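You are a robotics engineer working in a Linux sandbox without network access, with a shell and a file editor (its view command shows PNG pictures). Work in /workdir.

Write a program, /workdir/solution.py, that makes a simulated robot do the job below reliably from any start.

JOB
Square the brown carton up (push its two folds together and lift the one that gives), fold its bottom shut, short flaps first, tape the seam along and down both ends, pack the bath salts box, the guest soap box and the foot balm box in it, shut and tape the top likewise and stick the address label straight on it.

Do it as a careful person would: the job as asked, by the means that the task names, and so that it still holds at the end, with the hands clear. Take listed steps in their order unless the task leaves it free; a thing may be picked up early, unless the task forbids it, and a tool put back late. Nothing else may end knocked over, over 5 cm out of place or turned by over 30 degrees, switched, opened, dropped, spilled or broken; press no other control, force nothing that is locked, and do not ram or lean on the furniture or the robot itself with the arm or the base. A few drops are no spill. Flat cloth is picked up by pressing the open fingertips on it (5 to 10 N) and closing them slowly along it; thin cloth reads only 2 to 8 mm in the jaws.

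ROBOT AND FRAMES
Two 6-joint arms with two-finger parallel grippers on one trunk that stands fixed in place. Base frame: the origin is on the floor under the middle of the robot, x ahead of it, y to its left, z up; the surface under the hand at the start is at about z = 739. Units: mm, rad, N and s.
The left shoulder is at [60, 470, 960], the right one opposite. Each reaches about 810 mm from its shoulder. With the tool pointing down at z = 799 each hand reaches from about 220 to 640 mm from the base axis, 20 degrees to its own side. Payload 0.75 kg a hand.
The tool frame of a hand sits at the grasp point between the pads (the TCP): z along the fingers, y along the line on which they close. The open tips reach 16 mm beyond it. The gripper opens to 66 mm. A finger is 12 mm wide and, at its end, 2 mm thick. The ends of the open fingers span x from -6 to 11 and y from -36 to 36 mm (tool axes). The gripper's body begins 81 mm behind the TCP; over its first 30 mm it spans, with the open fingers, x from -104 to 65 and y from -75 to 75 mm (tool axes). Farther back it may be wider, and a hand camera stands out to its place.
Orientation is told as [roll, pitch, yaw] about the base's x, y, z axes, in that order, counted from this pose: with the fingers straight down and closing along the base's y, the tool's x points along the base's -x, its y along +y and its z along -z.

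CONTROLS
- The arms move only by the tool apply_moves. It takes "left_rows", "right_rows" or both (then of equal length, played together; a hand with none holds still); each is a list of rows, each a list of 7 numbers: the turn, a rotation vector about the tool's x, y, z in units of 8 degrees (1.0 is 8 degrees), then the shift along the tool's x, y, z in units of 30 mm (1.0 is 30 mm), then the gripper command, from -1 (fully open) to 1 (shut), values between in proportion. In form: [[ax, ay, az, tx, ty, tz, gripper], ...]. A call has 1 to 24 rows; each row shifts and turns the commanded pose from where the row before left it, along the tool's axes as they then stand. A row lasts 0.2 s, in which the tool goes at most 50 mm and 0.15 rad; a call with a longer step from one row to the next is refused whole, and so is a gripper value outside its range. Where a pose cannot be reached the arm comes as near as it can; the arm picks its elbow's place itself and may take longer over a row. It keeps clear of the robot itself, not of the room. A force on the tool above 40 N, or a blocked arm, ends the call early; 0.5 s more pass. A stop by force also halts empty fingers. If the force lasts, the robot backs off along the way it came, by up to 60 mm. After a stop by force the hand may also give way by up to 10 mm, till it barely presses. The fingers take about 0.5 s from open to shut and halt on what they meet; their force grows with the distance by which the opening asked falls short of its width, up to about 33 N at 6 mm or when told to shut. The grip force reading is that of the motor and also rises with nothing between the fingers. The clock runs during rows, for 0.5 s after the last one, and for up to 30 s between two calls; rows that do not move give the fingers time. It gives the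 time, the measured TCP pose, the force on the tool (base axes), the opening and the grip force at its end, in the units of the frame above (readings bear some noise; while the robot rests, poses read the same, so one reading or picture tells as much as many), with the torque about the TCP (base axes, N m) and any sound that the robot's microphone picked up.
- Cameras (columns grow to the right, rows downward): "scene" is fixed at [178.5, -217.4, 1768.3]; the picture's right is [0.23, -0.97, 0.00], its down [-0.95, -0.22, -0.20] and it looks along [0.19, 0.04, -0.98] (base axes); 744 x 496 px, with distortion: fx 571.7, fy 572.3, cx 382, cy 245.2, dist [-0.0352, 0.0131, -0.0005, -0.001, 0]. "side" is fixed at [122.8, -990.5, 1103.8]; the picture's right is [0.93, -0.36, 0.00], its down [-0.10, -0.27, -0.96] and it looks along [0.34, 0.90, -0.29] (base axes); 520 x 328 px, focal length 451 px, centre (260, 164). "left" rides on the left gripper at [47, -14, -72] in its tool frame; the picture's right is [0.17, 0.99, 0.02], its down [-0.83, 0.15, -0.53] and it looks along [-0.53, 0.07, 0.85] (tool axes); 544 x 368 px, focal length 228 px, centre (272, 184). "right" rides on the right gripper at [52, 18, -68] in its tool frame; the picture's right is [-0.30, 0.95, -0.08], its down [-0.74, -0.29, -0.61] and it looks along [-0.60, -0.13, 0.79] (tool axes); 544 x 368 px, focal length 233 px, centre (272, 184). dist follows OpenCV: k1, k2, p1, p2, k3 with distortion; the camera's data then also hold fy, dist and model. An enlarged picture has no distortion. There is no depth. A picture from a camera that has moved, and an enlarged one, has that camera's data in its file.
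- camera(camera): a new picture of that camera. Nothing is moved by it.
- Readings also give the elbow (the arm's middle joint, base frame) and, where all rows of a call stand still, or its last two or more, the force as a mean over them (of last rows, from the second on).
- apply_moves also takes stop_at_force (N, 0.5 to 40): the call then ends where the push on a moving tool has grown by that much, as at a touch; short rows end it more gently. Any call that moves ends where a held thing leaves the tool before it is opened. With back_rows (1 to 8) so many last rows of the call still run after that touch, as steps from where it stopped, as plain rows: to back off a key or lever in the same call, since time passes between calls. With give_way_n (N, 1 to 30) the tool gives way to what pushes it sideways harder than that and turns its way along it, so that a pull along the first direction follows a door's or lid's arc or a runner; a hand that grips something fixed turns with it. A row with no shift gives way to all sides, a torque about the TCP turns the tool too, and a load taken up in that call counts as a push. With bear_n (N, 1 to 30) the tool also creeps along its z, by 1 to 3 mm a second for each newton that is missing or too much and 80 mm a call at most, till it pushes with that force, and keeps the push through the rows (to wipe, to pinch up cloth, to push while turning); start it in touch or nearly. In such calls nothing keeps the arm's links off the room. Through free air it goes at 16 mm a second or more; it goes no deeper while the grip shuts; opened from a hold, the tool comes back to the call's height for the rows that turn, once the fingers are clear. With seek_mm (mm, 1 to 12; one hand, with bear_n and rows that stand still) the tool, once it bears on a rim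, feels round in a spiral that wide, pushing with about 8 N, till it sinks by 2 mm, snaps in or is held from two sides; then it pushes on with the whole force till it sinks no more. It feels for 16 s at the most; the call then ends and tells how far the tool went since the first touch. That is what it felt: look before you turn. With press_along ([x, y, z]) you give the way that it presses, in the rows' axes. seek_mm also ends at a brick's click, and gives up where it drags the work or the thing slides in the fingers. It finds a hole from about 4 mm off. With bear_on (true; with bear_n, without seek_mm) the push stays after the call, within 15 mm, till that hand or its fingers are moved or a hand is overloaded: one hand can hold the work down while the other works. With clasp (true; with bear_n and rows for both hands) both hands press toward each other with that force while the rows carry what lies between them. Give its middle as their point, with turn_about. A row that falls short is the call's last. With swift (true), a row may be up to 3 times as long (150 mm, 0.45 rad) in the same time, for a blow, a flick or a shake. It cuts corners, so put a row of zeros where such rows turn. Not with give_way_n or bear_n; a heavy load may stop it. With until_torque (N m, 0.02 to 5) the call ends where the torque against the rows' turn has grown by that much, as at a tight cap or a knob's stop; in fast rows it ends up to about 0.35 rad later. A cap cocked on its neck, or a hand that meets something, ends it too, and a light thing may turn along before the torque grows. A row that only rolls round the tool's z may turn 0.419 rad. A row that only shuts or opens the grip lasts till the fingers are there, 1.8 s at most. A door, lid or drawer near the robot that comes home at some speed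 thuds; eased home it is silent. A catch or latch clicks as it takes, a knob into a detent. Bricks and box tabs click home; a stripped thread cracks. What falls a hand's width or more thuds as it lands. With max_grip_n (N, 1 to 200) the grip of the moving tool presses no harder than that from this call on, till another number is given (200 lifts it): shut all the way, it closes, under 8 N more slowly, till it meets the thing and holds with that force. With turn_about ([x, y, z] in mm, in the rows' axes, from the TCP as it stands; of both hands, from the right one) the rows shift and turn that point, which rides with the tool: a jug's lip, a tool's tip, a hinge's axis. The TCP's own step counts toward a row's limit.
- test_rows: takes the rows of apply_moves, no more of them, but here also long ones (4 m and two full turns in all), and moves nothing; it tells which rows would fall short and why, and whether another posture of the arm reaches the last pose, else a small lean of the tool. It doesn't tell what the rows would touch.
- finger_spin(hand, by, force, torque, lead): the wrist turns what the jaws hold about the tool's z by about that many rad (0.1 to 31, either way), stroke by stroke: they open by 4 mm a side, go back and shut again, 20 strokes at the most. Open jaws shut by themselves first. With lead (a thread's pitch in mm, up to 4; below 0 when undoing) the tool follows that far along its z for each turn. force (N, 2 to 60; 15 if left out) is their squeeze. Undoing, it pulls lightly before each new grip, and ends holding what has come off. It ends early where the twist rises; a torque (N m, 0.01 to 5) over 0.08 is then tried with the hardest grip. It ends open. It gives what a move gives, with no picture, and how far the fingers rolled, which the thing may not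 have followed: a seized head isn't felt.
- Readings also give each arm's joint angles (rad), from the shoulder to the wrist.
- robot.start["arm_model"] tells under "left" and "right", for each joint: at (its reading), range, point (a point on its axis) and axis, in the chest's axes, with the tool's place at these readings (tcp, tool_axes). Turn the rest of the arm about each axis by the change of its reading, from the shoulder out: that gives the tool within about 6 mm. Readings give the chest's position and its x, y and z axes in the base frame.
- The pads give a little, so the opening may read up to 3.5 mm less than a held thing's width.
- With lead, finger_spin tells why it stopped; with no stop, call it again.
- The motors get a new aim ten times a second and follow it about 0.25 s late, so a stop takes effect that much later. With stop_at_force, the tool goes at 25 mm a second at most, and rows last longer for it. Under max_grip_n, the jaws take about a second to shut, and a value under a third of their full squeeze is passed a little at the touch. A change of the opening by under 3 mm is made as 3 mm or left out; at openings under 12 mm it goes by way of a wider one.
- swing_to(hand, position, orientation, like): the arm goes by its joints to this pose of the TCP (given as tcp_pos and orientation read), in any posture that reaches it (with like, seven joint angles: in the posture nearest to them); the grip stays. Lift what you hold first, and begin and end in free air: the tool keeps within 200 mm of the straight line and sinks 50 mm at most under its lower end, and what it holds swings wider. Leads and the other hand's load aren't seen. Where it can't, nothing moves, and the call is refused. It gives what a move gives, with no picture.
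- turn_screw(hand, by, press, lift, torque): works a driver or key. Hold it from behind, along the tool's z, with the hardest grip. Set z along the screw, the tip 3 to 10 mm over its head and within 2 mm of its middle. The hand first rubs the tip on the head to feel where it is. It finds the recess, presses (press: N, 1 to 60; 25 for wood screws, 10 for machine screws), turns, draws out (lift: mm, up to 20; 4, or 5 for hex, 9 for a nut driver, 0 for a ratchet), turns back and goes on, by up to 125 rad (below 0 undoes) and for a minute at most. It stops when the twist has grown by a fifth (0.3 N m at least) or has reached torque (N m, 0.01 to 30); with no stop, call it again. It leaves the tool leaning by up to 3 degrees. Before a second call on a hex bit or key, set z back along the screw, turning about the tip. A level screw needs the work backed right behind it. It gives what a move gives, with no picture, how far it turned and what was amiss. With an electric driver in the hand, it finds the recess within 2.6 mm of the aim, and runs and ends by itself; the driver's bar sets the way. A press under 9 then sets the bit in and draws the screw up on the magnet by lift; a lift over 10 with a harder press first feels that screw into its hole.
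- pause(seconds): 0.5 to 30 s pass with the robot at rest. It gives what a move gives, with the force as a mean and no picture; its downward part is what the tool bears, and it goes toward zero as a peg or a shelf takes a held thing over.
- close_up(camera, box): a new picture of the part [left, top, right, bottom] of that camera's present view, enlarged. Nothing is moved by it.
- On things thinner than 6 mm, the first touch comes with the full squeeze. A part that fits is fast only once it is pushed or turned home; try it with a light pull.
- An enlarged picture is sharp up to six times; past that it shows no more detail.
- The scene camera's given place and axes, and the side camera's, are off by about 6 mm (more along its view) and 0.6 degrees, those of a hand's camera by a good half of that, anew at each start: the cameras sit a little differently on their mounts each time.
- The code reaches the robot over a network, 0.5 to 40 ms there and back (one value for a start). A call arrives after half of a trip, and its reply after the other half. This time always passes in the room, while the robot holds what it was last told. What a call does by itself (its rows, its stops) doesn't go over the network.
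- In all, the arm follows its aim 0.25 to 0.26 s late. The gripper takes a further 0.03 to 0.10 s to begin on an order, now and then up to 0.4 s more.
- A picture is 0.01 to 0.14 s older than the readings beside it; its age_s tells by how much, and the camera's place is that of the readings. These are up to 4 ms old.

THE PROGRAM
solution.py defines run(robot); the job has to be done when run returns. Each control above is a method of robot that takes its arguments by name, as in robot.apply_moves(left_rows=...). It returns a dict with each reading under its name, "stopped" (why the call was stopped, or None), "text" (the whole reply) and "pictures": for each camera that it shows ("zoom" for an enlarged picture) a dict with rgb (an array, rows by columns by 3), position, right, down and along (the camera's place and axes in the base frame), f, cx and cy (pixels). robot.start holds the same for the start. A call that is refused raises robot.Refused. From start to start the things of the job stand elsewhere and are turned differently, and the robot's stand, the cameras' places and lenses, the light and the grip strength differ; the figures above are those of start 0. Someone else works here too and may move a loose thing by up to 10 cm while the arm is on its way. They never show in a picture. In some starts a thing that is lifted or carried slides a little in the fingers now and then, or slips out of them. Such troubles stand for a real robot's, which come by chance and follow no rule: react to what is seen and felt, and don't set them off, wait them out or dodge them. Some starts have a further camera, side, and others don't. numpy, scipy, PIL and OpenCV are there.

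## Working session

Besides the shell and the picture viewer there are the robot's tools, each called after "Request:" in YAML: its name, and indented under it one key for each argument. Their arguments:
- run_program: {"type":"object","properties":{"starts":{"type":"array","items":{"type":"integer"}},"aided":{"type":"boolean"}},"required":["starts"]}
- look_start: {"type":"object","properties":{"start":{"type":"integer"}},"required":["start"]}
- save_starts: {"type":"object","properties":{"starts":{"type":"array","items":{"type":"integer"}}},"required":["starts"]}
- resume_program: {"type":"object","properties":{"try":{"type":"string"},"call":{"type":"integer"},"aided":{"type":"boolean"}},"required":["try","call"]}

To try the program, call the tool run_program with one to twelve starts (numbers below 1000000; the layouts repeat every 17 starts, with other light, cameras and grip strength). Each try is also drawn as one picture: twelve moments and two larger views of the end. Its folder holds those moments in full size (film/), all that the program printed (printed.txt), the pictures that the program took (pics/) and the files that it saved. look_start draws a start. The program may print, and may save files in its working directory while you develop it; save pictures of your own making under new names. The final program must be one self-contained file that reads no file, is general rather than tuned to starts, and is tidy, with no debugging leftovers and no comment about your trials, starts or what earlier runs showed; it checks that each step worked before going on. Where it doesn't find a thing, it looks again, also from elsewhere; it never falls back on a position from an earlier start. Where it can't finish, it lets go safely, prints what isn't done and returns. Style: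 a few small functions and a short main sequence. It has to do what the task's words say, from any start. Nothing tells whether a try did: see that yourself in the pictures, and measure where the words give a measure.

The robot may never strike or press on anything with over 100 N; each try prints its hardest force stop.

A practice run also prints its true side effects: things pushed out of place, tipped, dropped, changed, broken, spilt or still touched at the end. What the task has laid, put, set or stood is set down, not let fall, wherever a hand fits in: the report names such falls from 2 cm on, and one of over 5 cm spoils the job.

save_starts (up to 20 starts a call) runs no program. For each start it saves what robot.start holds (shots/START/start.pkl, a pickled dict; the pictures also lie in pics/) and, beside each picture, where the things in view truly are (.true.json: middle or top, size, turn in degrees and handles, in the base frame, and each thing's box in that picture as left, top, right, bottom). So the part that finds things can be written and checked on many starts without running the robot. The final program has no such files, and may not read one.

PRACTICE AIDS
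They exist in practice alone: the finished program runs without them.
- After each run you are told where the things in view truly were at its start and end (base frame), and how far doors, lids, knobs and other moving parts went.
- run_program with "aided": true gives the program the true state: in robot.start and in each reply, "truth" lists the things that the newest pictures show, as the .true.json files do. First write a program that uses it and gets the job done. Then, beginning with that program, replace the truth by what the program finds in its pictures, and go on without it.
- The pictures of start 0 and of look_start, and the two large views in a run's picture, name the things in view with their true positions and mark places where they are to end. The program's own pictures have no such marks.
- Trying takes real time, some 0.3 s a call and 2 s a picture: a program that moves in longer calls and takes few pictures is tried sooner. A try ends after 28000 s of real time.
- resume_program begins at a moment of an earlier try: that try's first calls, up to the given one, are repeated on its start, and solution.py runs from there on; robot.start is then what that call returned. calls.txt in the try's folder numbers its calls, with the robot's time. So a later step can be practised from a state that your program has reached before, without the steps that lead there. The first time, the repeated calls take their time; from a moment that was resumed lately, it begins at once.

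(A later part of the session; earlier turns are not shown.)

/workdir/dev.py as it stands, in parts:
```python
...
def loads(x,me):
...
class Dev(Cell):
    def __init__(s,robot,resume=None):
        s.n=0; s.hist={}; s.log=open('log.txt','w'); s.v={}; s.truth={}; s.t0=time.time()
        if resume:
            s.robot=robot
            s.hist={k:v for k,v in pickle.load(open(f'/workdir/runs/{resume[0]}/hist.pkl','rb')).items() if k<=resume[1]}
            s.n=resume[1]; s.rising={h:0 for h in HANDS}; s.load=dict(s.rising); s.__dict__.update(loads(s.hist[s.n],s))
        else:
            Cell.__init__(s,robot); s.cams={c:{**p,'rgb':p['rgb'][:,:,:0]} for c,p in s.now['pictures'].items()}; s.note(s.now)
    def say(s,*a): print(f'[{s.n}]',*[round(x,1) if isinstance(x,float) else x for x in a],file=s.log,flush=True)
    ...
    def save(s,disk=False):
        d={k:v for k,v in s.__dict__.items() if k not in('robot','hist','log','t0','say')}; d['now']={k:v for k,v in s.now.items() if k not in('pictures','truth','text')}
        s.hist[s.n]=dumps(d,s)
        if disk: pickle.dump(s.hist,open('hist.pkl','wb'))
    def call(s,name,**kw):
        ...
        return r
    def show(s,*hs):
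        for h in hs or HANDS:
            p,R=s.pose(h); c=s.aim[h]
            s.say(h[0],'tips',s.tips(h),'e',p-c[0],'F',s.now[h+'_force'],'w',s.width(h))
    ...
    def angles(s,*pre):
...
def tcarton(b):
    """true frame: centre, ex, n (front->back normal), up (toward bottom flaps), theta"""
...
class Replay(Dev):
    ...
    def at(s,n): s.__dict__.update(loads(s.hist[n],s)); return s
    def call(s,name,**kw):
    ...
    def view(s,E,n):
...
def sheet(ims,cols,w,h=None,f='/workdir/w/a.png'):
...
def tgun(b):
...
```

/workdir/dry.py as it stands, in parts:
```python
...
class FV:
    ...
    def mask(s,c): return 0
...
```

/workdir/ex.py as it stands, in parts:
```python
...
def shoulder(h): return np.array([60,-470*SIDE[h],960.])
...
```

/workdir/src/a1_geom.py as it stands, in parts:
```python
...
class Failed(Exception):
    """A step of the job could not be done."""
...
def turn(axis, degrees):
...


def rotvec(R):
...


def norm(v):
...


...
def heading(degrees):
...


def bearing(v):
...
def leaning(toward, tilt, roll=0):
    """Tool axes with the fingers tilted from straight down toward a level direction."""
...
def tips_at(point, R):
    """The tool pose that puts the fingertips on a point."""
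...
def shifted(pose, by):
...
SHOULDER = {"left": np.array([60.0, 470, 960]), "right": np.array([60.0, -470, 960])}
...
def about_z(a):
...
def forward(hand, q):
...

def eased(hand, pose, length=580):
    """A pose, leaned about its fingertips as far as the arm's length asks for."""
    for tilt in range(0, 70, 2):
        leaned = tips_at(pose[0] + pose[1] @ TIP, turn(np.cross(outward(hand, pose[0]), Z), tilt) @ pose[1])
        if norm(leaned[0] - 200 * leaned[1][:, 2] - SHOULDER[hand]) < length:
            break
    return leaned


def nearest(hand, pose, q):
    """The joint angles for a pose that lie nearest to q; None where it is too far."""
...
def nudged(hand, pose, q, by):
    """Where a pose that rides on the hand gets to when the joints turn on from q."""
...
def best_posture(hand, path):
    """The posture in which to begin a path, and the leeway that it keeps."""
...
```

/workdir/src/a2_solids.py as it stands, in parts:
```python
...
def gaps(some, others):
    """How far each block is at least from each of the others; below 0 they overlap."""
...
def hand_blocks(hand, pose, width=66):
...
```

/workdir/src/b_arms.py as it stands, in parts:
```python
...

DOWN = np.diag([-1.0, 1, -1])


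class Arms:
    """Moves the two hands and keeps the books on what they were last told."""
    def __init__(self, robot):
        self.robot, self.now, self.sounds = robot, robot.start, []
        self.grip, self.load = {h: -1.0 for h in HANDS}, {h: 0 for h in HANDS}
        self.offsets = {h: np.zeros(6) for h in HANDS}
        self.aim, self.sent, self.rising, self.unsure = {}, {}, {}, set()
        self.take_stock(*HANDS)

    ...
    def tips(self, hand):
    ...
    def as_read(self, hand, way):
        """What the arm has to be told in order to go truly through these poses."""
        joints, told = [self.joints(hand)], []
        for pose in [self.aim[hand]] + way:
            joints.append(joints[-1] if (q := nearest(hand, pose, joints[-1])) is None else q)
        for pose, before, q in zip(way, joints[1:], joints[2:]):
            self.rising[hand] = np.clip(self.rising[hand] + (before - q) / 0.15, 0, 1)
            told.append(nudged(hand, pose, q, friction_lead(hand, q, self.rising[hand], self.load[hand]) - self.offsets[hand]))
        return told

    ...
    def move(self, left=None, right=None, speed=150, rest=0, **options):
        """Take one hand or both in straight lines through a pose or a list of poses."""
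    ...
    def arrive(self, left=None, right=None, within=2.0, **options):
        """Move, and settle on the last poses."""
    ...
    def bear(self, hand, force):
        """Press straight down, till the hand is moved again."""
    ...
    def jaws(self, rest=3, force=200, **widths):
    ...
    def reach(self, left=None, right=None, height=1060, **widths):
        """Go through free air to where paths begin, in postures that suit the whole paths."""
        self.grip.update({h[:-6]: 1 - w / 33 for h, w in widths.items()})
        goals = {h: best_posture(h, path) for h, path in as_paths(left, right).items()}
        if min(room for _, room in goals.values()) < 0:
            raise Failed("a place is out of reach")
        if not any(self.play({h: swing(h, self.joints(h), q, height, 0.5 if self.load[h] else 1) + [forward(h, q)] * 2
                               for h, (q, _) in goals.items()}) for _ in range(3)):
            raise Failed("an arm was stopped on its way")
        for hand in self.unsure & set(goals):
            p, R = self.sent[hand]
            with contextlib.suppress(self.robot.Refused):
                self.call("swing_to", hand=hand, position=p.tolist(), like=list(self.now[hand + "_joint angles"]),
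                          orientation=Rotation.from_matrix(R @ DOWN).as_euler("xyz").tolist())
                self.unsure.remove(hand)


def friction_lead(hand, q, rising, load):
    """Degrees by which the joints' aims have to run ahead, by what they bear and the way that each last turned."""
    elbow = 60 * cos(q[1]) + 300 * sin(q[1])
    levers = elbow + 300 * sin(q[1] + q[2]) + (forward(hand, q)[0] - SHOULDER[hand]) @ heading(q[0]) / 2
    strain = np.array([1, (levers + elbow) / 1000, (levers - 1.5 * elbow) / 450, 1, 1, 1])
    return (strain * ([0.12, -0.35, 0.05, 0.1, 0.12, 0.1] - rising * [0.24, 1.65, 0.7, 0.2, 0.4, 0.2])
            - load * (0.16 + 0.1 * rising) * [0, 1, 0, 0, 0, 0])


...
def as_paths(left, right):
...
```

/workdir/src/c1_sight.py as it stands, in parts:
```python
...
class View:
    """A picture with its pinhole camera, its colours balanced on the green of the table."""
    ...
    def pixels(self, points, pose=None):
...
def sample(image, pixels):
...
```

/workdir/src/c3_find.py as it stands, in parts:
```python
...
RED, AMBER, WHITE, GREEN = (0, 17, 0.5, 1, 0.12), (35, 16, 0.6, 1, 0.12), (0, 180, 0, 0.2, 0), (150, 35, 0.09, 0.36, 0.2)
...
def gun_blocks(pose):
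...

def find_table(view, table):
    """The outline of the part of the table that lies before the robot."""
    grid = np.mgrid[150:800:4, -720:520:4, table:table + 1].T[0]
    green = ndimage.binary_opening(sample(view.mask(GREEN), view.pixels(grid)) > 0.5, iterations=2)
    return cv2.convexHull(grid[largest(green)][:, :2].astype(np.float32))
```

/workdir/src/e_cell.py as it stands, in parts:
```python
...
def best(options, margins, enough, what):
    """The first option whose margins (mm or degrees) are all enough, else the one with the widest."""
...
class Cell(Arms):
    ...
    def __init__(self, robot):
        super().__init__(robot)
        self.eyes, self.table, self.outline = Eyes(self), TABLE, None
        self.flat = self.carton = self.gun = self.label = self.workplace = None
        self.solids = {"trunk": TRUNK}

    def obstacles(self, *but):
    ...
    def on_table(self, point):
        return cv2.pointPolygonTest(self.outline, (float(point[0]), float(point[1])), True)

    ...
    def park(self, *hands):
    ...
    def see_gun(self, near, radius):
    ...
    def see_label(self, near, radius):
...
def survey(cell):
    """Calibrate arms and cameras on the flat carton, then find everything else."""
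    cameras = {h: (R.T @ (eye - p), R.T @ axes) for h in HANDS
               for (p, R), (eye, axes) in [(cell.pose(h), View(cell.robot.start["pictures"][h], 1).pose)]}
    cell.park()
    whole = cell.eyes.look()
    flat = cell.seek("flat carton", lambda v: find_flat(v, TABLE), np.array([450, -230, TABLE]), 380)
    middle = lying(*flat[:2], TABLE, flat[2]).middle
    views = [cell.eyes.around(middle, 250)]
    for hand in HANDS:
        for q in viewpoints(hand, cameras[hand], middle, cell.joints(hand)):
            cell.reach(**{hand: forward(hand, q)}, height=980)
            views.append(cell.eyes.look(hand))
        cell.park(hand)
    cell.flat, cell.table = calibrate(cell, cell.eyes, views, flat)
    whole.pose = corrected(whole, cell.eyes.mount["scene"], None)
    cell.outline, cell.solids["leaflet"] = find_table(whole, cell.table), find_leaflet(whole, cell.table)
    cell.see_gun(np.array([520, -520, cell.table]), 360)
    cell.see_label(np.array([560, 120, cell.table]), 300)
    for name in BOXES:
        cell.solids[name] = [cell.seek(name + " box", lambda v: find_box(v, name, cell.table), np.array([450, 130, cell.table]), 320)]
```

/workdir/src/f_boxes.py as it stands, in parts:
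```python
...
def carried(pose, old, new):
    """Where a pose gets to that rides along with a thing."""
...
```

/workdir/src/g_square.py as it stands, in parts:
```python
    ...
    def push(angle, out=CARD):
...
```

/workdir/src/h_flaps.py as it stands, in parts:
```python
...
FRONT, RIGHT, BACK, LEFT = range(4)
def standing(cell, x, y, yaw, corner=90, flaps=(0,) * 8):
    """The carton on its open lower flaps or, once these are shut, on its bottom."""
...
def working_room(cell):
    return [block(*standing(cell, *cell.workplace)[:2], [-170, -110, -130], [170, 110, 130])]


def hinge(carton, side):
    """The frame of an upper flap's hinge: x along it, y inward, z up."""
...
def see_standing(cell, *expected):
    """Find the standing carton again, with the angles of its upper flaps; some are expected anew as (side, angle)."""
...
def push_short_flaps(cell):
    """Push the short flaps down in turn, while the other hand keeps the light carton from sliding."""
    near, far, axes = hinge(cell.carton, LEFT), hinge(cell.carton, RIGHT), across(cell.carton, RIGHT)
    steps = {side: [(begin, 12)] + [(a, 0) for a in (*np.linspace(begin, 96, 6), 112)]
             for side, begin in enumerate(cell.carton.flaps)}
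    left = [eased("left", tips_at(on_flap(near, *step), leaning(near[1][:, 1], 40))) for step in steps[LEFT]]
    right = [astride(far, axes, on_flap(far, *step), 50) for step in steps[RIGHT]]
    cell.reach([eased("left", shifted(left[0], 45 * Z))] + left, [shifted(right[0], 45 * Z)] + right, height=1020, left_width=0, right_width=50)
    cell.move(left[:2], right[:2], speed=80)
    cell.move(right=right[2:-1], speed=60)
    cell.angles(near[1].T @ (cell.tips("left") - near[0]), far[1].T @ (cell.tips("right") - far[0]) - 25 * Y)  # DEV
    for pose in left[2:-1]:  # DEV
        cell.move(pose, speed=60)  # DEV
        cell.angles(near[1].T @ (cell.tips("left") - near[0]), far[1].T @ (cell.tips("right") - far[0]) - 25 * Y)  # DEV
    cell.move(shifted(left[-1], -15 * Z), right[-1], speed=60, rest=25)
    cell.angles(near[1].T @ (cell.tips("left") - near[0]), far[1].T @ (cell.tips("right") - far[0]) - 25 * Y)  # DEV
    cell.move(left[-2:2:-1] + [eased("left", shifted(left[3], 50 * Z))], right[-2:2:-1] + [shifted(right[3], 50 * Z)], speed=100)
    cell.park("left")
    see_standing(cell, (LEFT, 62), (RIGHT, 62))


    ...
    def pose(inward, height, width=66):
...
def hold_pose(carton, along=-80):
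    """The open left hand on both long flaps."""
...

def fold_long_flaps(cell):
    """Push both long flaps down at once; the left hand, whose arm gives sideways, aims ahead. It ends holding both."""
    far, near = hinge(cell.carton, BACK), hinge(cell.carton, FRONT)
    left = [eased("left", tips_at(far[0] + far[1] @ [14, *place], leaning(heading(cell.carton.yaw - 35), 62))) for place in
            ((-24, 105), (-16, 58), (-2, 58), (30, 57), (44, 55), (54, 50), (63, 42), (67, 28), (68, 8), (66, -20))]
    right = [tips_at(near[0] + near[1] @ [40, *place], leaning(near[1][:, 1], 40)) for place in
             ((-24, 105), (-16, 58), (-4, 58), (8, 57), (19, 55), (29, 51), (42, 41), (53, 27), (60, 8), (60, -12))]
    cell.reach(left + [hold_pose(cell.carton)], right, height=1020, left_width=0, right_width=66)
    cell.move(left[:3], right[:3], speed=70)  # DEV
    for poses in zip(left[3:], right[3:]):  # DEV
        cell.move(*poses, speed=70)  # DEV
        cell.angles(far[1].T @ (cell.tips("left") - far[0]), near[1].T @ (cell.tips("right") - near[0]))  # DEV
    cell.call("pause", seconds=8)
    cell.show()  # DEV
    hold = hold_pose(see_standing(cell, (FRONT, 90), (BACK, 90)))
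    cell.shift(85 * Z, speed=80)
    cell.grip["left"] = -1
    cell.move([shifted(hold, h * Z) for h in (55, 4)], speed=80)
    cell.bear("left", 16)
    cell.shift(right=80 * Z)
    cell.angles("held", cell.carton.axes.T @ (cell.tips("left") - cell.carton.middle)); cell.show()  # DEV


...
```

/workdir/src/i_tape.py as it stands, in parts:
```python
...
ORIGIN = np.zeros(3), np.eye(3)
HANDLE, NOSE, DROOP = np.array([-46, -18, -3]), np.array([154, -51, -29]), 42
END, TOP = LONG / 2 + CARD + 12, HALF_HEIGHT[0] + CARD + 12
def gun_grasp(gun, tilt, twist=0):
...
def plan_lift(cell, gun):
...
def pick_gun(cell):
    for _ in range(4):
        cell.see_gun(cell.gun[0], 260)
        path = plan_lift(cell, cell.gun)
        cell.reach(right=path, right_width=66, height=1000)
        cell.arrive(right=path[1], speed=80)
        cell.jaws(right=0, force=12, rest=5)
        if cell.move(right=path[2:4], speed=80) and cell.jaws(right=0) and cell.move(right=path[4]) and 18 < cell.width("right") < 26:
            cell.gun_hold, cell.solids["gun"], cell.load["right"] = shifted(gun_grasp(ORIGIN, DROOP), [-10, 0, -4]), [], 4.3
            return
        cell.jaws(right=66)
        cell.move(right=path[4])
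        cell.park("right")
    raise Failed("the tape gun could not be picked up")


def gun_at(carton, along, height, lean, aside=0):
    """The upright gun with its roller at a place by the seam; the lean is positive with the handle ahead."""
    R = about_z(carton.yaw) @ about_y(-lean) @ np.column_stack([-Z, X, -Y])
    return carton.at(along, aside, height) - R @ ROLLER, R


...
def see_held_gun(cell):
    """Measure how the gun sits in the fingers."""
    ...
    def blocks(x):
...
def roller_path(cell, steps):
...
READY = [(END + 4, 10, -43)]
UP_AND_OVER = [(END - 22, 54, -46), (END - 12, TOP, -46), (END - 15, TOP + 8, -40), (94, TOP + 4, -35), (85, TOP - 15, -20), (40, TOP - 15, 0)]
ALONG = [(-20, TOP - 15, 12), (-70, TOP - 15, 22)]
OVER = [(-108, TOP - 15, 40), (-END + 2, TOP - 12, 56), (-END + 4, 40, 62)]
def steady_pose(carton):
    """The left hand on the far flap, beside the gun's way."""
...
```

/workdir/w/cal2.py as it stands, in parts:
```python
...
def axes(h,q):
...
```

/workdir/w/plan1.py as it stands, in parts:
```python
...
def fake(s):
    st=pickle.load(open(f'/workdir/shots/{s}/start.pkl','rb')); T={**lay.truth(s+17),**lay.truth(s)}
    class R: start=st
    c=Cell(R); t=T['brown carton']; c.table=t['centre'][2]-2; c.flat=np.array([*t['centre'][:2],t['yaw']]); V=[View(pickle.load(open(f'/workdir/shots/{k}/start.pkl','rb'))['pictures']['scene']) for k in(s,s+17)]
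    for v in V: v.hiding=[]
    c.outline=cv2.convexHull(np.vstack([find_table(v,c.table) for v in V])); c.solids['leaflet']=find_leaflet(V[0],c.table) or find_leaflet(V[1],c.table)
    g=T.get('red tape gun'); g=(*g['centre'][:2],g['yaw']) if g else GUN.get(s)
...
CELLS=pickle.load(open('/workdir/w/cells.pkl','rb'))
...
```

View /workdir/w/a.png

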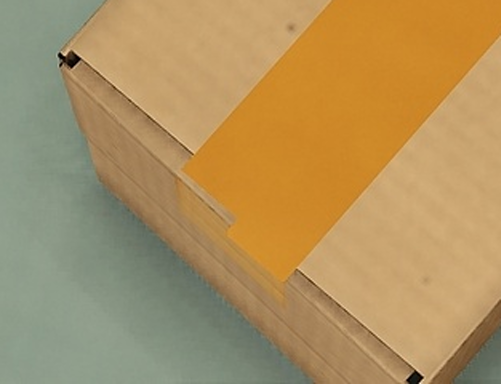

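View /workdir/w/lay.png

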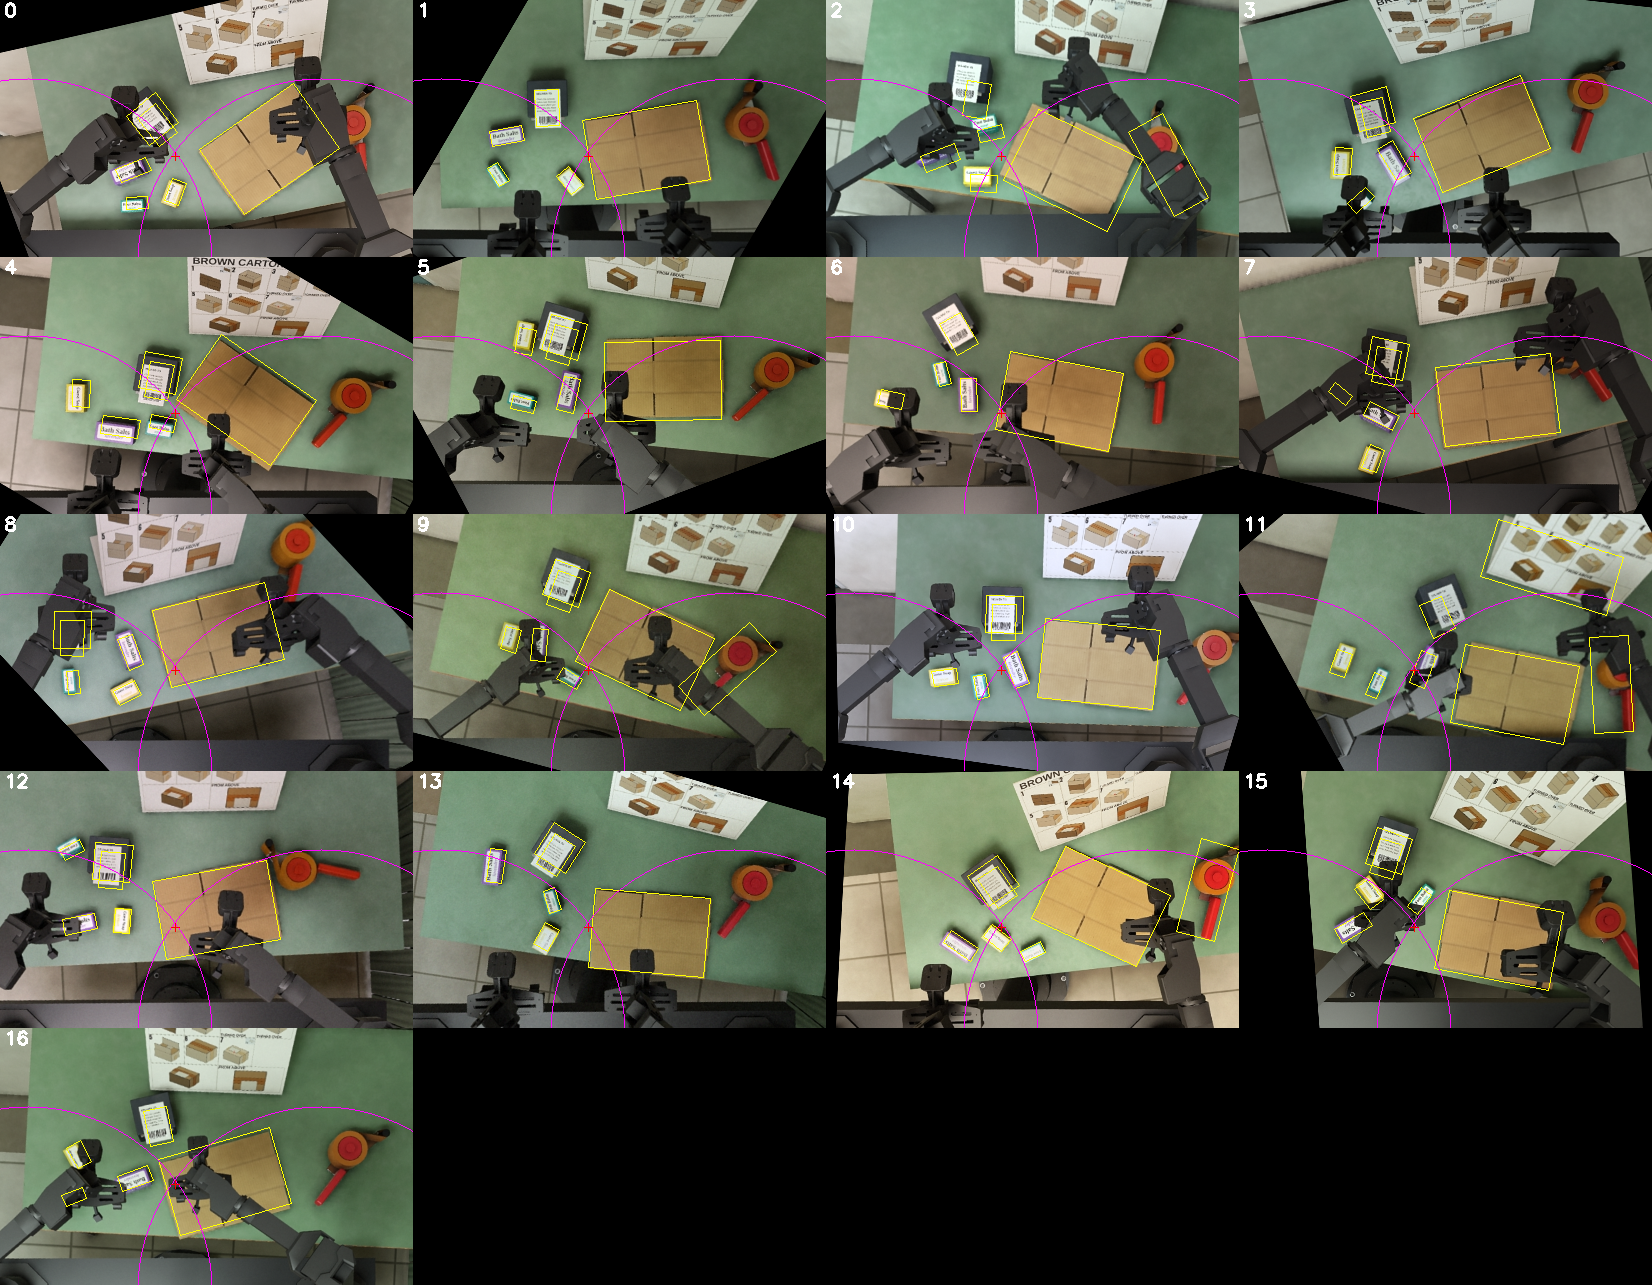

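```bash
cd /workdir
python3 - <<'E'
s=open('src/b_arms.py').read()
s=s.replace('self.grip, self.load = {h: -1.0 for h in HANDS}, {h: 0 for h in HANDS}','self.grip, self.push = {h: -1.0 for h in HANDS}, {h: 0 * Z for h in HANDS}')
s=s.replace('''            told.append(nudged(hand, pose, q, friction_lead(hand, q, self.rising[hand], self.load[hand]) - self.offsets[hand]))
''','''            lead = friction_lead(hand, q, self.rising[hand], self.push[hand][2]) + force_lead(hand, q, self.push[hand])
            told.append(nudged(hand, pose, q, lead - self.offsets[hand]))
''')
s=s.replace('0.5 if self.load[h] else 1','0.5 if self.push[h].any() else 1')
s=s.replace('''            - load * (0.16 + 0.1 * rising) * [0, 1, 0, 0, 0, 0])
''','''            - load * rising * [0, 0.1, 0, 0, 0, 0])


def force_lead(hand, q, force):
    """Degrees by which the soft joints' aims have to run ahead for the hand to exert a force."""
    levers = np.array([forward(hand, q + e)[0] - forward(hand, q - e)[0] for e in np.eye(6) / 2]) if force.any() else np.zeros((6, 3))
    return np.degrees(np.degrees(levers) @ force / 1000 / STIFFNESS)
''')
s=s.replace('DOWN = np.diag([-1.0, 1, -1])\n','DOWN = np.diag([-1.0, 1, -1])\nSTIFFNESS = np.array([43, 265, 227, 10.4, 37, 10.4])\n')
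open('src/b_arms.py','w').write(s)
s=open('dev.py').read()
s=s.replace("s.load=dict(s.rising); s.__dict__.update(loads(s.hist[s.n],s))","s.__dict__.update(loads(s.hist[s.n],s))\n            if 'push' not in s.__dict__: s.push={h:Z*s.__dict__.get('load',{h:0})[h] for h in HANDS}")
open('dev.py','w').write(s)
s=open('src/i_tape.py').read()
s=s.replace('cell.load["right"] = shifted(gun_grasp(ORIGIN, DROOP), [-10, 0, -4]), [], 4.3','cell.push["right"] = shifted(gun_grasp(ORIGIN, DROOP), [-10, 0, -4]), [], 4.3 * Z')
s=s.replace('''def gun_at(''','''def put_gun(cell):
    """Lay the gun back where it first lay, nose first."""
    home = cell.gun_home
    slid = home[1] @ (cell.gun_hold[0] - HANDLE) * [0.7, 0.7, 0]
    path = [shifted(pose, slid) for pose in plan_lift(cell, home)[::-1]]
    cell.reach(right=path, height=1080)
    cell.arrive(right=shifted(path[1], 10 * Z), within=4)
    cell.push["right"] = 0 * Z
    cell.move(right=path[1:4], speed=60)
    cell.jaws(right=66)
    cell.move(right=path[4])
    cell.gun, cell.solids["gun"] = home, gun_blocks(home)


def gun_at(''')
open('src/i_tape.py','w').write(s)
open('src/j_flip.py','w').write('''

# ---------------------------------------------------------------- turning the carton over

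PIVOT = -18


def clasp_poses(middle, yaw, angle, off=0):
    """Shut left fingertips as a pivot on one end wall, open right ones that turn the other by an angle."""
    along = heading(yaw)
    R = turn(along, angle) @ leaning(-along, 90, 180)
    R = R @ turn(Y, -R[:, 0] @ (18 * Z - 14 * heading(yaw + 90)))
    reach = (LONG / 2 + CARD + 2 + off) * along
    return tips_at(middle - reach, leaning(heading(yaw - 8), 78)), tips_at(middle + reach, R)


def turning_paths(old, new, way):
    """Both hands' paths: in to the end walls, up, over, down and out."""
    a, b = old.at(0, 0, PIVOT), new.at(0, 0, -PIVOT)
    steps = [(a + 130 * Z, old.yaw, 0, 18), (a, old.yaw, 0, 12), (a, old.yaw, 0)]
    steps += [(a + t * (b - a) * [1, 1, 0] + 95 * Z, old.yaw + t * (new.yaw - old.yaw), t * way) for t in np.linspace(0, 1, 10)]
    steps += [(b, new.yaw, way), (b, new.yaw, way, 14), (b + 170 * Z, new.yaw, way, 18)]
    return [list(path) for path in zip(*(clasp_poses(*step) for step in steps))]


def turn_over(cell, place):
    old, new = see_standing(cell), standing(cell, *place, 90, (0,) * 4 + (90,) * 4)
    left, right = max((turning_paths(old, new, way) for way in (180, -180)), key=lambda paths: best_posture("right", paths[1])[1])
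    cell.reach(left, right, left_width=0, right_width=66)
    cell.arrive(left[1], right[1])
    cell.move(left[2], right[2], speed=40)
    cell.angles("touch"); cell.show()  # DEV
    cell.push = {"left": 6 * old.axes[:, 0], "right": -6 * old.axes[:, 0]}
    for poses in zip(left[2:-2], right[2:-2]):  # DEV
        cell.move(*poses, speed=80)  # DEV
        C, ex, n, up, _ = tcarton(cell); A = np.array([ex, n, up]); cell.angles(A @ (cell.tips("left") - C), A @ (cell.tips("right") - C), bearing(ex), 57 * ex[2])  # DEV
    cell.push = {h: 0 * Z for h in HANDS}
    cell.move(left[-3:], right[-3:], speed=80)
    cell.carton = new
''')
E
cat > w/work.py <<'E'
import sys; sys.path[:0]=['/workdir','/workdir/w']
from plan1 import *
c=CELLS[0]; c.gun_hold=shifted(gun_grasp(ORIGIN,42),[-11,0,-4]); c.table=738
def wd(h,ps): return max(norm(p-200*R[:,2]-SHOULDER[h]) for p,R in ps)
def rate(wp,top):
    C=standing(c,*wp,90,(90,)*4+(90*top,)*4); c.carton=C; r={}
    S=roller_path(c,[(END+8,10,-43),(END-12,TOP,-46)]); E=roller_path(c,[(-END+4,40,62),(-END+6,-15,62),(-END-15,-10,44)])
    r['tS']=wd('right',S); r['tE']=wd('right',E); r['tj']=best_posture('right',S+roller_path(c,UP_AND_OVER+ALONG+OVER)+E)[1]; r['trunk']=min(gap(hand_blocks('right',p,22),TRUNK) for p in E)
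    st=tips_at(C.at(0,48,54),leaning(heading(C.yaw-45),62)); r['st']=wd('left',[st]); r['stj']=best_posture('left',[steady_pose(C)])[1]
    far=hinge(C,BACK); L=[tips_at(far[0]+far[1]@[14,*p],leaning(heading(C.yaw-35),62)) for p in((-24,105),(-2,58),(50,0))]; r['lf']=wd('left',L); r['lfj']=best_posture('left',[eased('left',p) for p in L]+[hold_pose(C)])[1]
    r['pin']=wd('right',[tips_at(C.at(-125,0,100),DOWN)])
    l,rr=clasp_poses(C.at(0,0,PIVOT*(1-2*top)),C.yaw,180*top,10); r['cl']=wd('right',[rr]); r['clj']=best_posture('right',[rr])[1]; r['cllj']=best_posture('left',[l])[1]
    if top: r['pk']=best_posture('right',[tips_at(C.at(x,34,-8),leaning(C.axes[:,1],25)) for x in(-30,30)])[1]
    else: r['sd']=wd('right',[tips_at(C.at(-25,77,110),DOWN)])
    return r
if __name__=='__main__':
  for top in 0,1:
    print(' '*16,*['%5s'%k for k in rate((405,-150,-45),top)])
    for wp in [(423,-189,-44)]+list(itertools.product((395,420),(-130,-165),(-35,-45,-55))):
        print(wp,*['%5.0f'%v for v in rate(wp,top).values()])
E
python3 w/work.py
```

```text
                    tS    tE    tj trunk    st   stj    lf   lfj   pin    cl   clj  cllj    sd
(423, -189, -44)   570   476    26    78   590    11   574     6   510   606  -180    26   583
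(395, -130, -35)   590   478    20    78   502    16   487    -8   523   627  -180    30   598
(395, -130, -45)   532   541    27    78   531    27   519    -2   543   581     3    33   603
(395, -130, -55)   473   601  -180    78   564    19   558     4   561   532    14    34   605
(395, -165, -35)   590   444    19    78   529    15   511    -5   496   619  -180    27   575
(395, -165, -45)   535   507    27    78   556    21   542     1   515   576     4    30   579
(395, -165, -55)   477   567    23    78   589    11   580     7   534   529    15    31   582
(420, -130, -35)   613   474  -180    78   519    18   503    -6   535   651  -180    30   614
(420, -130, -45)   556   539    28    78   549    23   537     1   555   606  -180    32   619
(420, -130, -55)   496   601  -180    78   583    13   576     6   574   557     9    33   621
(420, -165, -35)   614   441  -180    78   545    17   527    -2   508   644  -180    26   591
(420, -165, -45)   559   505    27    78   573    16   559     3   528   601  -180    29   596
(420, -165, -55)   500   567    23    78   606     8   598    10   547   553    10    30   599
                    tS    tE    tj trunk    st   stj    lf   lfj   pin    cl   clj  cllj    pk
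(423, -189, -44)   552   461    12     3   586     5   557    -2   482   608  -180    20     7
(395, -130, -35)   572   463    12     3   499    16   478    -6   496   629  -180    24     9
(395, -130, -45)   512   528    13     3   527    19   500   -11   517   584    -2    26     9
(395, -130, -55)   450   589     6     3   561    12   541    -5   536   535    10    27     9
(395, -165, -35)   573   429    11     3   525    13   508   -10   468   622  -180    21     6
(395, -165, -45)   515   493    12     3   553    14   524    -7   488   579     0    23     6
(395, -165, -55)   455   554    13     3   586     5   563    -3   508   532    11    25     6
(420, -130, -35)   597   459     7     3   516    17   493    -8   509   653  -180    23    12
(420, -130, -45)   537   526    14     3   545    16   519    -9   529   609  -180    25    12
(420, -130, -55)   474   589     6     3   579     7   560    -3   549   560     5    26    11
(420, -165, -35)   598   425     6     3   541    15   521   -11   481   646  -180    20     9
(420, -165, -45)   540   491    13     3   570    10   542    -5   501   603  -180    23     8
(420, -165, -55)   479   554    13     3   603     0   582     0   522   557     6    24     8
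```

```bash
cd /workdir && python3 - <<'E'
import re
s=open('src/a1_geom.py').read()
s=s.replace('''def eased(hand, pose, length=580):''','''def stretch(hand, pose):
    """How far the wrist is from the shoulder."""
    return norm(pose[0] - 200 * pose[1][:, 2] - SHOULDER[hand])


def eased(hand, pose, length=580):''').replace('if norm(leaned[0] - 200 * leaned[1][:, 2] - SHOULDER[hand]) < length:','if stretch(hand, leaned) < length:')
open('src/a1_geom.py','w').write(s)

s=open('dev.py').read()
s=s.replace("    def show(s,*hs):","""    def move(s,left=None,right=None,rest=0,**kw):
        f=s.__dict__.pop('trace',None)
        if not f or not s.truth or not getattr(s,'tracing',1): return Arms.move(s,left,right,rest=rest,**kw)
        P=as_paths(left,right); N=max(map(len,P.values()))
        for i in range(N):
            ok=Arms.move(s,**{h:p[min(i,len(p)-1)] for h,p in P.items()},rest=rest*(i==N-1),**kw)
            try: s.angles(*f(i))
            except KeyError: s.angles()
            if not ok: return False
        return True
    def show(s,*hs):""").replace("'t0','say')","'t0','say','trace')")
open('dev.py','w').write(s)

s=open('src/h_flaps.py').read()
a=s.index('    cell.angles(near[1].T @ (cell.tips("left") - near[0])'); b=s.index('    cell.move(shifted(left[-1], -15 * Z)')
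s=s[:a]+'    cell.move(left[2:-1], speed=60)\n'+s[b:]
a=s.index('def fold_long_flaps'); b=s.index('    cell.call("pause", seconds=8)')
s=s[:a]+'''def long_flap_paths(carton, toward, tilt):
    """The hands' paths that push the long flaps down; the left one, whose arm gives sideways, aims ahead."""
    far, near = hinge(carton, BACK), hinge(carton, FRONT)
    left = [eased("left", tips_at(far[0] + far[1] @ [14, *place], leaning(heading(carton.yaw + toward), tilt))) for place in
            ((-24, 105), (-16, 58), (-2, 58), (30, 57), (44, 55), (54, 50), (63, 42), (67, 28), (68, 8), (66, -20))]
    right = [tips_at(near[0] + near[1] @ [40, *place], leaning(near[1][:, 1], 40)) for place in
             ((-24, 105), (-16, 58), (-4, 58), (8, 57), (19, 55), (29, 51), (42, 41), (53, 27), (60, 8), (60, -12))]
    return left, right


def fold_long_flaps(cell):
    """Push both long flaps down at once. The left hand ends holding both."""
    left, right = best((long_flap_paths(cell.carton, toward, tilt) for toward in (-35, -42, -50) for tilt in (62, 54, 46)),
                       lambda paths: [best_posture("left", paths[0] + [hold_pose(cell.carton)])[1]], 6, "fold the long flaps")
    cell.reach(left + [hold_pose(cell.carton)], right, height=1020, left_width=0, right_width=66)
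    cell.move(left, right, speed=70)
'''+s[b:]
s=s.replace('    cell.show()  # DEV\n    hold =','    cell.angles("long")  # DEV\n    hold =').replace('; cell.show()  # DEV','  # DEV').replace('[-170, -110, -130], [170, 110, 130]','[-240, -105, -130], [170, 105, 130]')
open('src/h_flaps.py','w').write(s)

s=open('src/j_flip.py').read()
a=s.index('    for poses in zip(left[2:-2]'); b=s.index('    cell.push = {h: 0 * Z')
s=s[:a]+'''    cell.trace = lambda i: [(np.array(T[1:4]) @ (cell.tips("left") - T[0]), np.array(T[1:4]) @ (cell.tips("right") - T[0]), bearing(T[1]), 57 * T[1][2]) for T in [tcarton(cell)]][0]  # DEV
    cell.move(left[2:-2], right[2:-2], speed=80)
'''+s[b:]
s=s.replace('PIVOT = -18','PIVOT = -30').replace('leaning(heading(yaw - 8), 78)','leaning(heading(yaw - 12), 74)').replace('    cell.angles("touch"); cell.show()  # DEV\n','')
open('src/j_flip.py','w').write(s)

s=open('src/i_tape.py').read()
a=s.index('READY = ')
s=s[:a]+'''READY = [(END + 22, TOP, -25), (END + 22, 30, -36)]
UP_AND_OVER = [(END - 22, 54, -46), (END - 12, TOP, -46), (END - 15, TOP + 8, -40), (94, TOP + 4, -35), (85, TOP - 15, -20), (40, TOP - 15, 0)]
ALONG = [(-20, TOP - 15, 12), (-70, TOP - 15, 22)]
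OVER = [(-108, TOP - 15, 40), (-END + 2, TOP - 12, 56), (-END + 4, 40, 61)]
BACK_ABOVE = [(-END - 25, 0, 40), (-END - 25, TOP + 40, 30), (0, TOP + 50, 0), (END, TOP + 50, -15)]


def steady_pose(carton):
    """The left hand on the far flap, beside the gun's way."""
    return eased("left", tips_at(carton.at(0, 48, HALF_HEIGHT[0] + CARD), leaning(heading(carton.yaw - 45), 62)), 595)


def roll(cell, steps, speed=50):
    """Run the roller through places by the seam. Tells what was heard."""
    cell.sounds.clear()
    cell.trace = lambda i: [(np.array(steps[i]), cell.carton.axes.T @ (T[0] + T[1] @ ROLLER - cell.carton.middle), cell.carton.axes.T @ rotvec(T[1] @ gun_at(cell.carton, *steps[i])[1].T), "M", 10 * cell.carton.axes[:, 1] @ cell.now["right_moment"]) for T in [tgun(cell)]][0]  # DEV
    cell.move(right=roller_path(cell, steps), speed=speed)
    return cell.sounds


def stick(cell, end, height, lean, overlaps):
    """Press the roller on an end wall, ever harder, till the tape is heard to take."""
    for overlap in overlaps:
        if "rip" in roll(cell, [(end * (END - overlap), height, lean)]):
            return end * (END - overlap - 2)
    raise Failed("the tape would not stick")


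def tape_seam(cell):
    """Lay a strip up the right end, along the seam and down the left end, where the blade cuts it."""
    pick_gun(cell)
    cell.reach(right=roller_path(cell, READY + UP_AND_OVER + ALONG + OVER), height=1080)
    steady = steady_pose(see_standing(cell))
    away = shifted(steady, 40 * Z + 130 * heading(cell.carton.yaw + 135))
    see_held_gun(cell)
    roll(cell, [(END + 4, 10, -43)])
    stick(cell, 1, 10, -46, range(18, 40, 4))
    roll(cell, UP_AND_OVER)
    cell.grip["left"] = 1
    cell.move([shifted(cell.aim["left"], 40 * Z), away])
    see_held_gun(cell)
    roll(cell, ALONG)
    cell.move([shifted(steady, h * Z) for h in (30, 3)], speed=100)
    cell.bear("left", 14)
    roll(cell, OVER)
    along = stick(cell, -1, 36, 61, range(26, 48, 4))
    roll(cell, [(along, -14, 56)])
    cut = any("snap" in roll(cell, [(along, -14, lean)]) for lean in (48, 42, 36, 30))
    roll(cell, BACK_ABOVE[:1])
    cell.move([shifted(steady, 30 * Z), away])
    cell.park("left")
    roll(cell, BACK_ABOVE, 150)
    put_gun(cell)
'''
s=s.replace('    for _ in range(4):\n        cell.see_gun(cell.gun[0], 260)','    for _ in range(4):\n        cell.see_gun(cell.gun[0], 260)')
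open('src/i_tape.py','w').write(s)
s=open('src/e_cell.py').read()
s=s.replace('    cell.see_label(np.array([560, 120','    cell.gun_home = cell.gun\n    cell.see_label(np.array([560, 120').replace('self.gun = self.label','self.gun = self.gun_home = self.gun_hold = self.label')
open('src/e_cell.py','w').write(s)
open('src/m_main.py','w').write('''

# ---------------------------------------------------------------- the job

def find_workplace(cell):
    """Where the carton has to stand for both hands to reach all that they do at it."""
    fixed, hold = cell.obstacles(*BOXES), gun_grasp(ORIGIN, DROOP)

    def margins(place):
        carton, turned = standing(cell, *place), standing(cell, *place, 90, (90,) * 8)
        yield cell.on_table(carton.at(-110, -75, 0)) / 2 + 25
        yield cell.on_table(carton.at(110, -75, 0))
        yield gap(carton.blocks(), fixed) - 25
        yield 595 - stretch("right", tips_at(carton.at(-25, 77, 110), DOWN))
        yield 590 - stretch("left", steady_pose(carton))
        yield 585 - stretch("right", clasp_poses(carton.at(0, 0, PIVOT), carton.yaw, 0, 12)[1])
        for step in (END + 4, 10, -46), (-END, 40, 61):
            poses = [carried(hold, ORIGIN, gun_at(c, *step)) for c in (carton, turned)]
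            yield 562 - stretch("right", poses[0])
            yield gap(hand_blocks("right", poses[1]), cell.solids["leaflet"]) - 10

    places = sorted(itertools.product(range(390, 461, 10), range(-220, -119, 10), range(-60, -41, 2)),
                    key=lambda p: norm([p[0] - 405, p[1] + 165, 4 * (p[2] + 49)]))
    return best(places, margins, 12, "stand the carton")
''')
E
cat > w/work2.py <<'E'
import sys; sys.path[:0]=['/workdir','/workdir/w']
from plan1 import *
for s,c in enumerate(CELLS):
    t=time.time(); w=find_workplace(c); L=dev.LAST; old=standing(c,*w); new=standing(c,*w,90,(0,)*4+(90,)*4); out=[]
    for way in 180,-180:
        l,r=turning_paths(old,new,way); out+=[best_posture('right',r)[1]]
    out+=[best_posture('left',l)[1],min(gap(hand_blocks('left',p,0),TRUNK) for p in l),min(gap(hand_blocks('right',p),c.obstacles(*BOXES)) for p in r)]
    print(s,w,L,'%.1fs'%(time.time()-t),np.round(out))
E
python3 w/work2.py
```

```text
0 (390, -160, -46) 14@1 0.1s [  1. -19.  11.  -2.  39.]
1 (400, -170, -48) 15@5 0.1s [  2. -19.  10.   1.  38.]
2 (400, -170, -48) 15@5 0.1s [  2. -19.  10.   1.  29.]
3 (400, -170, -48) 14@3 0.1s [  2. -19.   9.   8.  61.]Traceback (most recent call last):
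  File "/workdir/w/work2.py", line 4, in <module>
    t=time.time(); w=find_workplace(c); L=dev.LAST; old=standing(c,*w); new=standing(c,*w,90,(0,)*4+(90,)*4); out=[]
                     ~~~~~~~~~~~~~~^^^
  File "/workdir/src/m_main.py", line 24, in find_workplace
    return best(places, margins, 12, "stand the carton")
  File "/workdir/w/plan1.py", line 21, in loud
    try: c=_best(options,margins,enough,what)
           ~~~~~^^^^^^^^^^^^^^^^^^^^^^^^^^^^^
  File "/workdir/src/e_cell.py", line 19, in best
    raise Failed(f"there is no room to {what}")
dev.Failed: there is no room to stand the carton
```

```bash
cd /workdir && cat > w/work3.py <<'E'
import sys; sys.path[:0]=['/workdir','/workdir/w']
from plan1 import *
for s,c in enumerate(CELLS):
    C=standing(c,400,-170,-48); print(s,round(c.table),[round(c.on_table(C.at(x,y,0))) for x,y in((-110,-75),(110,-75),(-110,75),(-75,0))],[round(gap(C.blocks(),c.solids[k])) for k in('feeder','gun','leaflet')],'edge',[next(x for x in range(150,500,2) if c.on_table([x,y])>0) for y in(0,-150,-300)])
c=CELLS[1]; w=(400,-170,-48); old=standing(c,*w); new=standing(c,*w,90,(0,)*4+(90,)*4)
for way in 180,-180:
  l,r=turning_paths(old,new,way); q=best_posture('right',r)[0]
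  for p in r[::2]: q=nearest('right',p,q); print(q.round(),end='')
  print()
q=best_posture('left',l)[0]
for p in l[:4]+l[-3:]: q=nearest('left',p,q); print(q.round(),gaps(hand_blocks('left',p,0),TRUNK)[8:,0].round())
E
python3 w/work3.py
```

```text
0 739 [88, 6, 205, 160] [87, 181, 122] edge [176, 184, 396]
1 732 [25, 166, 140, 105] [168, 136, 183] edge [242, 248, 252]
2 733 [31, 106, 140, 113] [153, 119, 171] edge [248, 242, 302]
3 740 [9, 111, 142, 92] [144, 171, 214] edge [228, 264, 304]Traceback (most recent call last):
  File "/workdir/w/work3.py", line 4, in <module>
    C=standing(c,400,-170,-48); print(s,round(c.table),[round(c.on_table(C.at(x,y,0))) for x,y in((-110,-75),(110,-75),(-110,75),(-75,0))],[round(gap(C.blocks(),c.solids[k])) for k in('feeder','gun','leaflet')],'edge',[next(x for x in range(150,500,2) if c.on_table([x,y])>0) for y in(0,-150,-300)])
                                                                                                                                                                                                                           ~~~~^^^^^^^^^^^^^^^^^^^^^^^^^^^^^^^^^^^^^^^^^^^^^^^^^^^^
StopIteration
```

```bash
cd /workdir && python3 - <<'E'
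s=open('src/c3_find.py').read()
a=s.index('def find_table')
s=s[:a]+'''def find_table(view, table):
    """The table's front edge, as its inward direction and its distance: the line with green behind it and none before."""
    green, bare = view.mask(GREEN), ~view.mask(GREEN) & (view.bright > 0.03) & (view.vivid < 0.36)
    rated = []
    for yaw in range(-24, 25):
        grid = np.mgrid[120:420:3, -560:400:8, table:table + 1].T[0] @ about_z(yaw).T
        before, behind = (sample(m, view.pixels(grid + d * heading(yaw))) for m, d in ((bare, -6), (green, 6)))
        score = (before * behind).mean(0) - sample(green, view.pixels(grid - 20 * heading(yaw))).mean(0)
        rated.append((score.max(), yaw, 120 + 3 * score.argmax()))
    return heading(max(rated)[1]), max(rated)[2]
'''
open('src/c3_find.py','w').write(s)
s=open('src/e_cell.py').read()
s=s.replace('return cv2.pointPolygonTest(self.outline, (float(point[0]), float(point[1])), True)','return self.edge[0] @ point - self.edge[1]').replace('outline','edge')
open('src/e_cell.py','w').write(s)
s=open('w/plan1.py').read()
s=s.replace("c.outline=cv2.convexHull(np.vstack([find_table(v,c.table) for v in V]))","c.edge=find_table(V[0],c.table)")
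open('w/plan1.py','w').write(s)
s=open('dev.py').read()
s=s.replace("            if 'push' not in","            s.__dict__.setdefault('edge',(X,176))\n            if 'push' not in")
open('dev.py','w').write(s)
E
grep -n "largest(" src/*.py; rm w/cells.pkl; cat > w/tab.py <<'E'
import sys; sys.path[:0]=['/workdir','/workdir/w']
from plan1 import *
ims=[]
for s in range(34):
    v=View(pickle.load(open(f'/workdir/shots/{s}/start.pkl','rb'))['pictures']['scene']); t=CELLS[s%17].table; n,d=find_table(v,t)
    im=((v.rgb*1.15).clip(0,1)*255).astype(np.uint8)[...,::-1].copy(); P=v.pixels(np.array([n*d+k*np.cross(Z,n)+t*Z for k in(-600,400)])).astype(int)
    cv2.line(im,tuple(P[0]),tuple(P[1]),(0,0,255),2); cv2.putText(im,f'{s} {bearing(n):.0f} {d}',(5,50),0,1.8,(0,255,255),4); ims.append(im)
sheet(ims,6,270)
E
python3 w/tab.py; sed -i 's/c.on_table(\[x,y\])/c.on_table([x,y,0])/' w/work3.py; python3 w/work3.py
```

```text
src/c1_sight.py:48:def largest(mask):
0 739 [92, 202, 222, 174] [87, 181, 122] edge [150, 180, 212]
1 732 [22, 167, 135, 102] [168, 136, 183] edge [248, 250, 252]
2 733 [23, 192, 120, 98] [153, 119, 171] edge [268, 246, 226]
3 740 [4, 107, 137, 87] [144, 171, 214] edge [232, 270, 308]
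4 741 [14, 177, 114, 90] [78, 156, 118] edge [272, 256, 240]
5 734 [-34, 129, 66, 42] [185, 119, 231] edge [320, 304, 290]
6 746 [-48, 113, 54, 28] [249, 165, 222] edge [332, 320, 306]
7 731 [28, 131, 161, 111] [138, 192, 178] edge [208, 246, 282]
8 739 [-61, 49, 69, 21] [306, 141, 206] edge [304, 336, 368]
9 740 [13, 193, 99, 85] [205, 79, 163] edge [290, 256, 222]
10 730 [38, 191, 146, 117] [75, 235, 166] edge [238, 232, 228]
11 730 [44, 226, 128, 115] [46, 198, 179] edge [260, 224, 186]
12 730 [-31, 107, 86, 49] [237, 95, 240] edge [296, 304, 312]
13 733 [-4, 165, 93, 71] [210, 98, 210] edge [294, 274, 252]
14 731 [21, 150, 142, 102] [75, 302, 131] edge [236, 252, 268]
15 730 [33, 211, 121, 105] [188, 177, 142] edge [268, 236, 204]
16 740 [38, 193, 144, 115] [140, 150, 154] edge [242, 234, 226]
[  5.  54.  49.  60. 119.  63.][  6.  64.  55.  55. 110.  49.][  5.  47.  67.  58. 106.  35.][  2.  45.  79.  69. 101. -10.][  3.  56.  67.  75. 114. -45.][  6.  62.  48.  70. 124. -78.][   6.   53.   57.   58.  115. -123.][   5.   67.   50.   55.  111. -130.]
[   5.   54.   49. -120. -119. -117.][   6.   64.   55. -125. -110. -131.][   7.   60.   49. -117. -122. -100.][   5.   60.   58. -106. -121.  -62.][   2.   49.   77. -107. -107.  -30.][   3.   43.   76. -117. -101.   12.][   6.   53.   57. -122. -115.   57.][   5.   67.   50. -125. -111.   50.]
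[-68.  21. 110. -17. -26.  14.] [116. 148. 102. 125. 143.]
[-68.  41. 108. -11. -43.   6.] [18. 44. 52. 14. 16.]
[-67.  42. 105. -10. -42.   6.] [26. 52. 60. 18. 17.]
[-67.  28. 107. -14. -29.  10.] [ 89. 124.  78. 100. 109.]
[-67.  44. 105. -10. -43.   5.] [26. 52. 60.  5. 14.]
[-68.  43. 108. -10. -45.   5.] [17. 43. 50.  1.  4.]
[-68.  18. 109. -21. -22.  17.] [142. 170. 124. 149. 168.]
```

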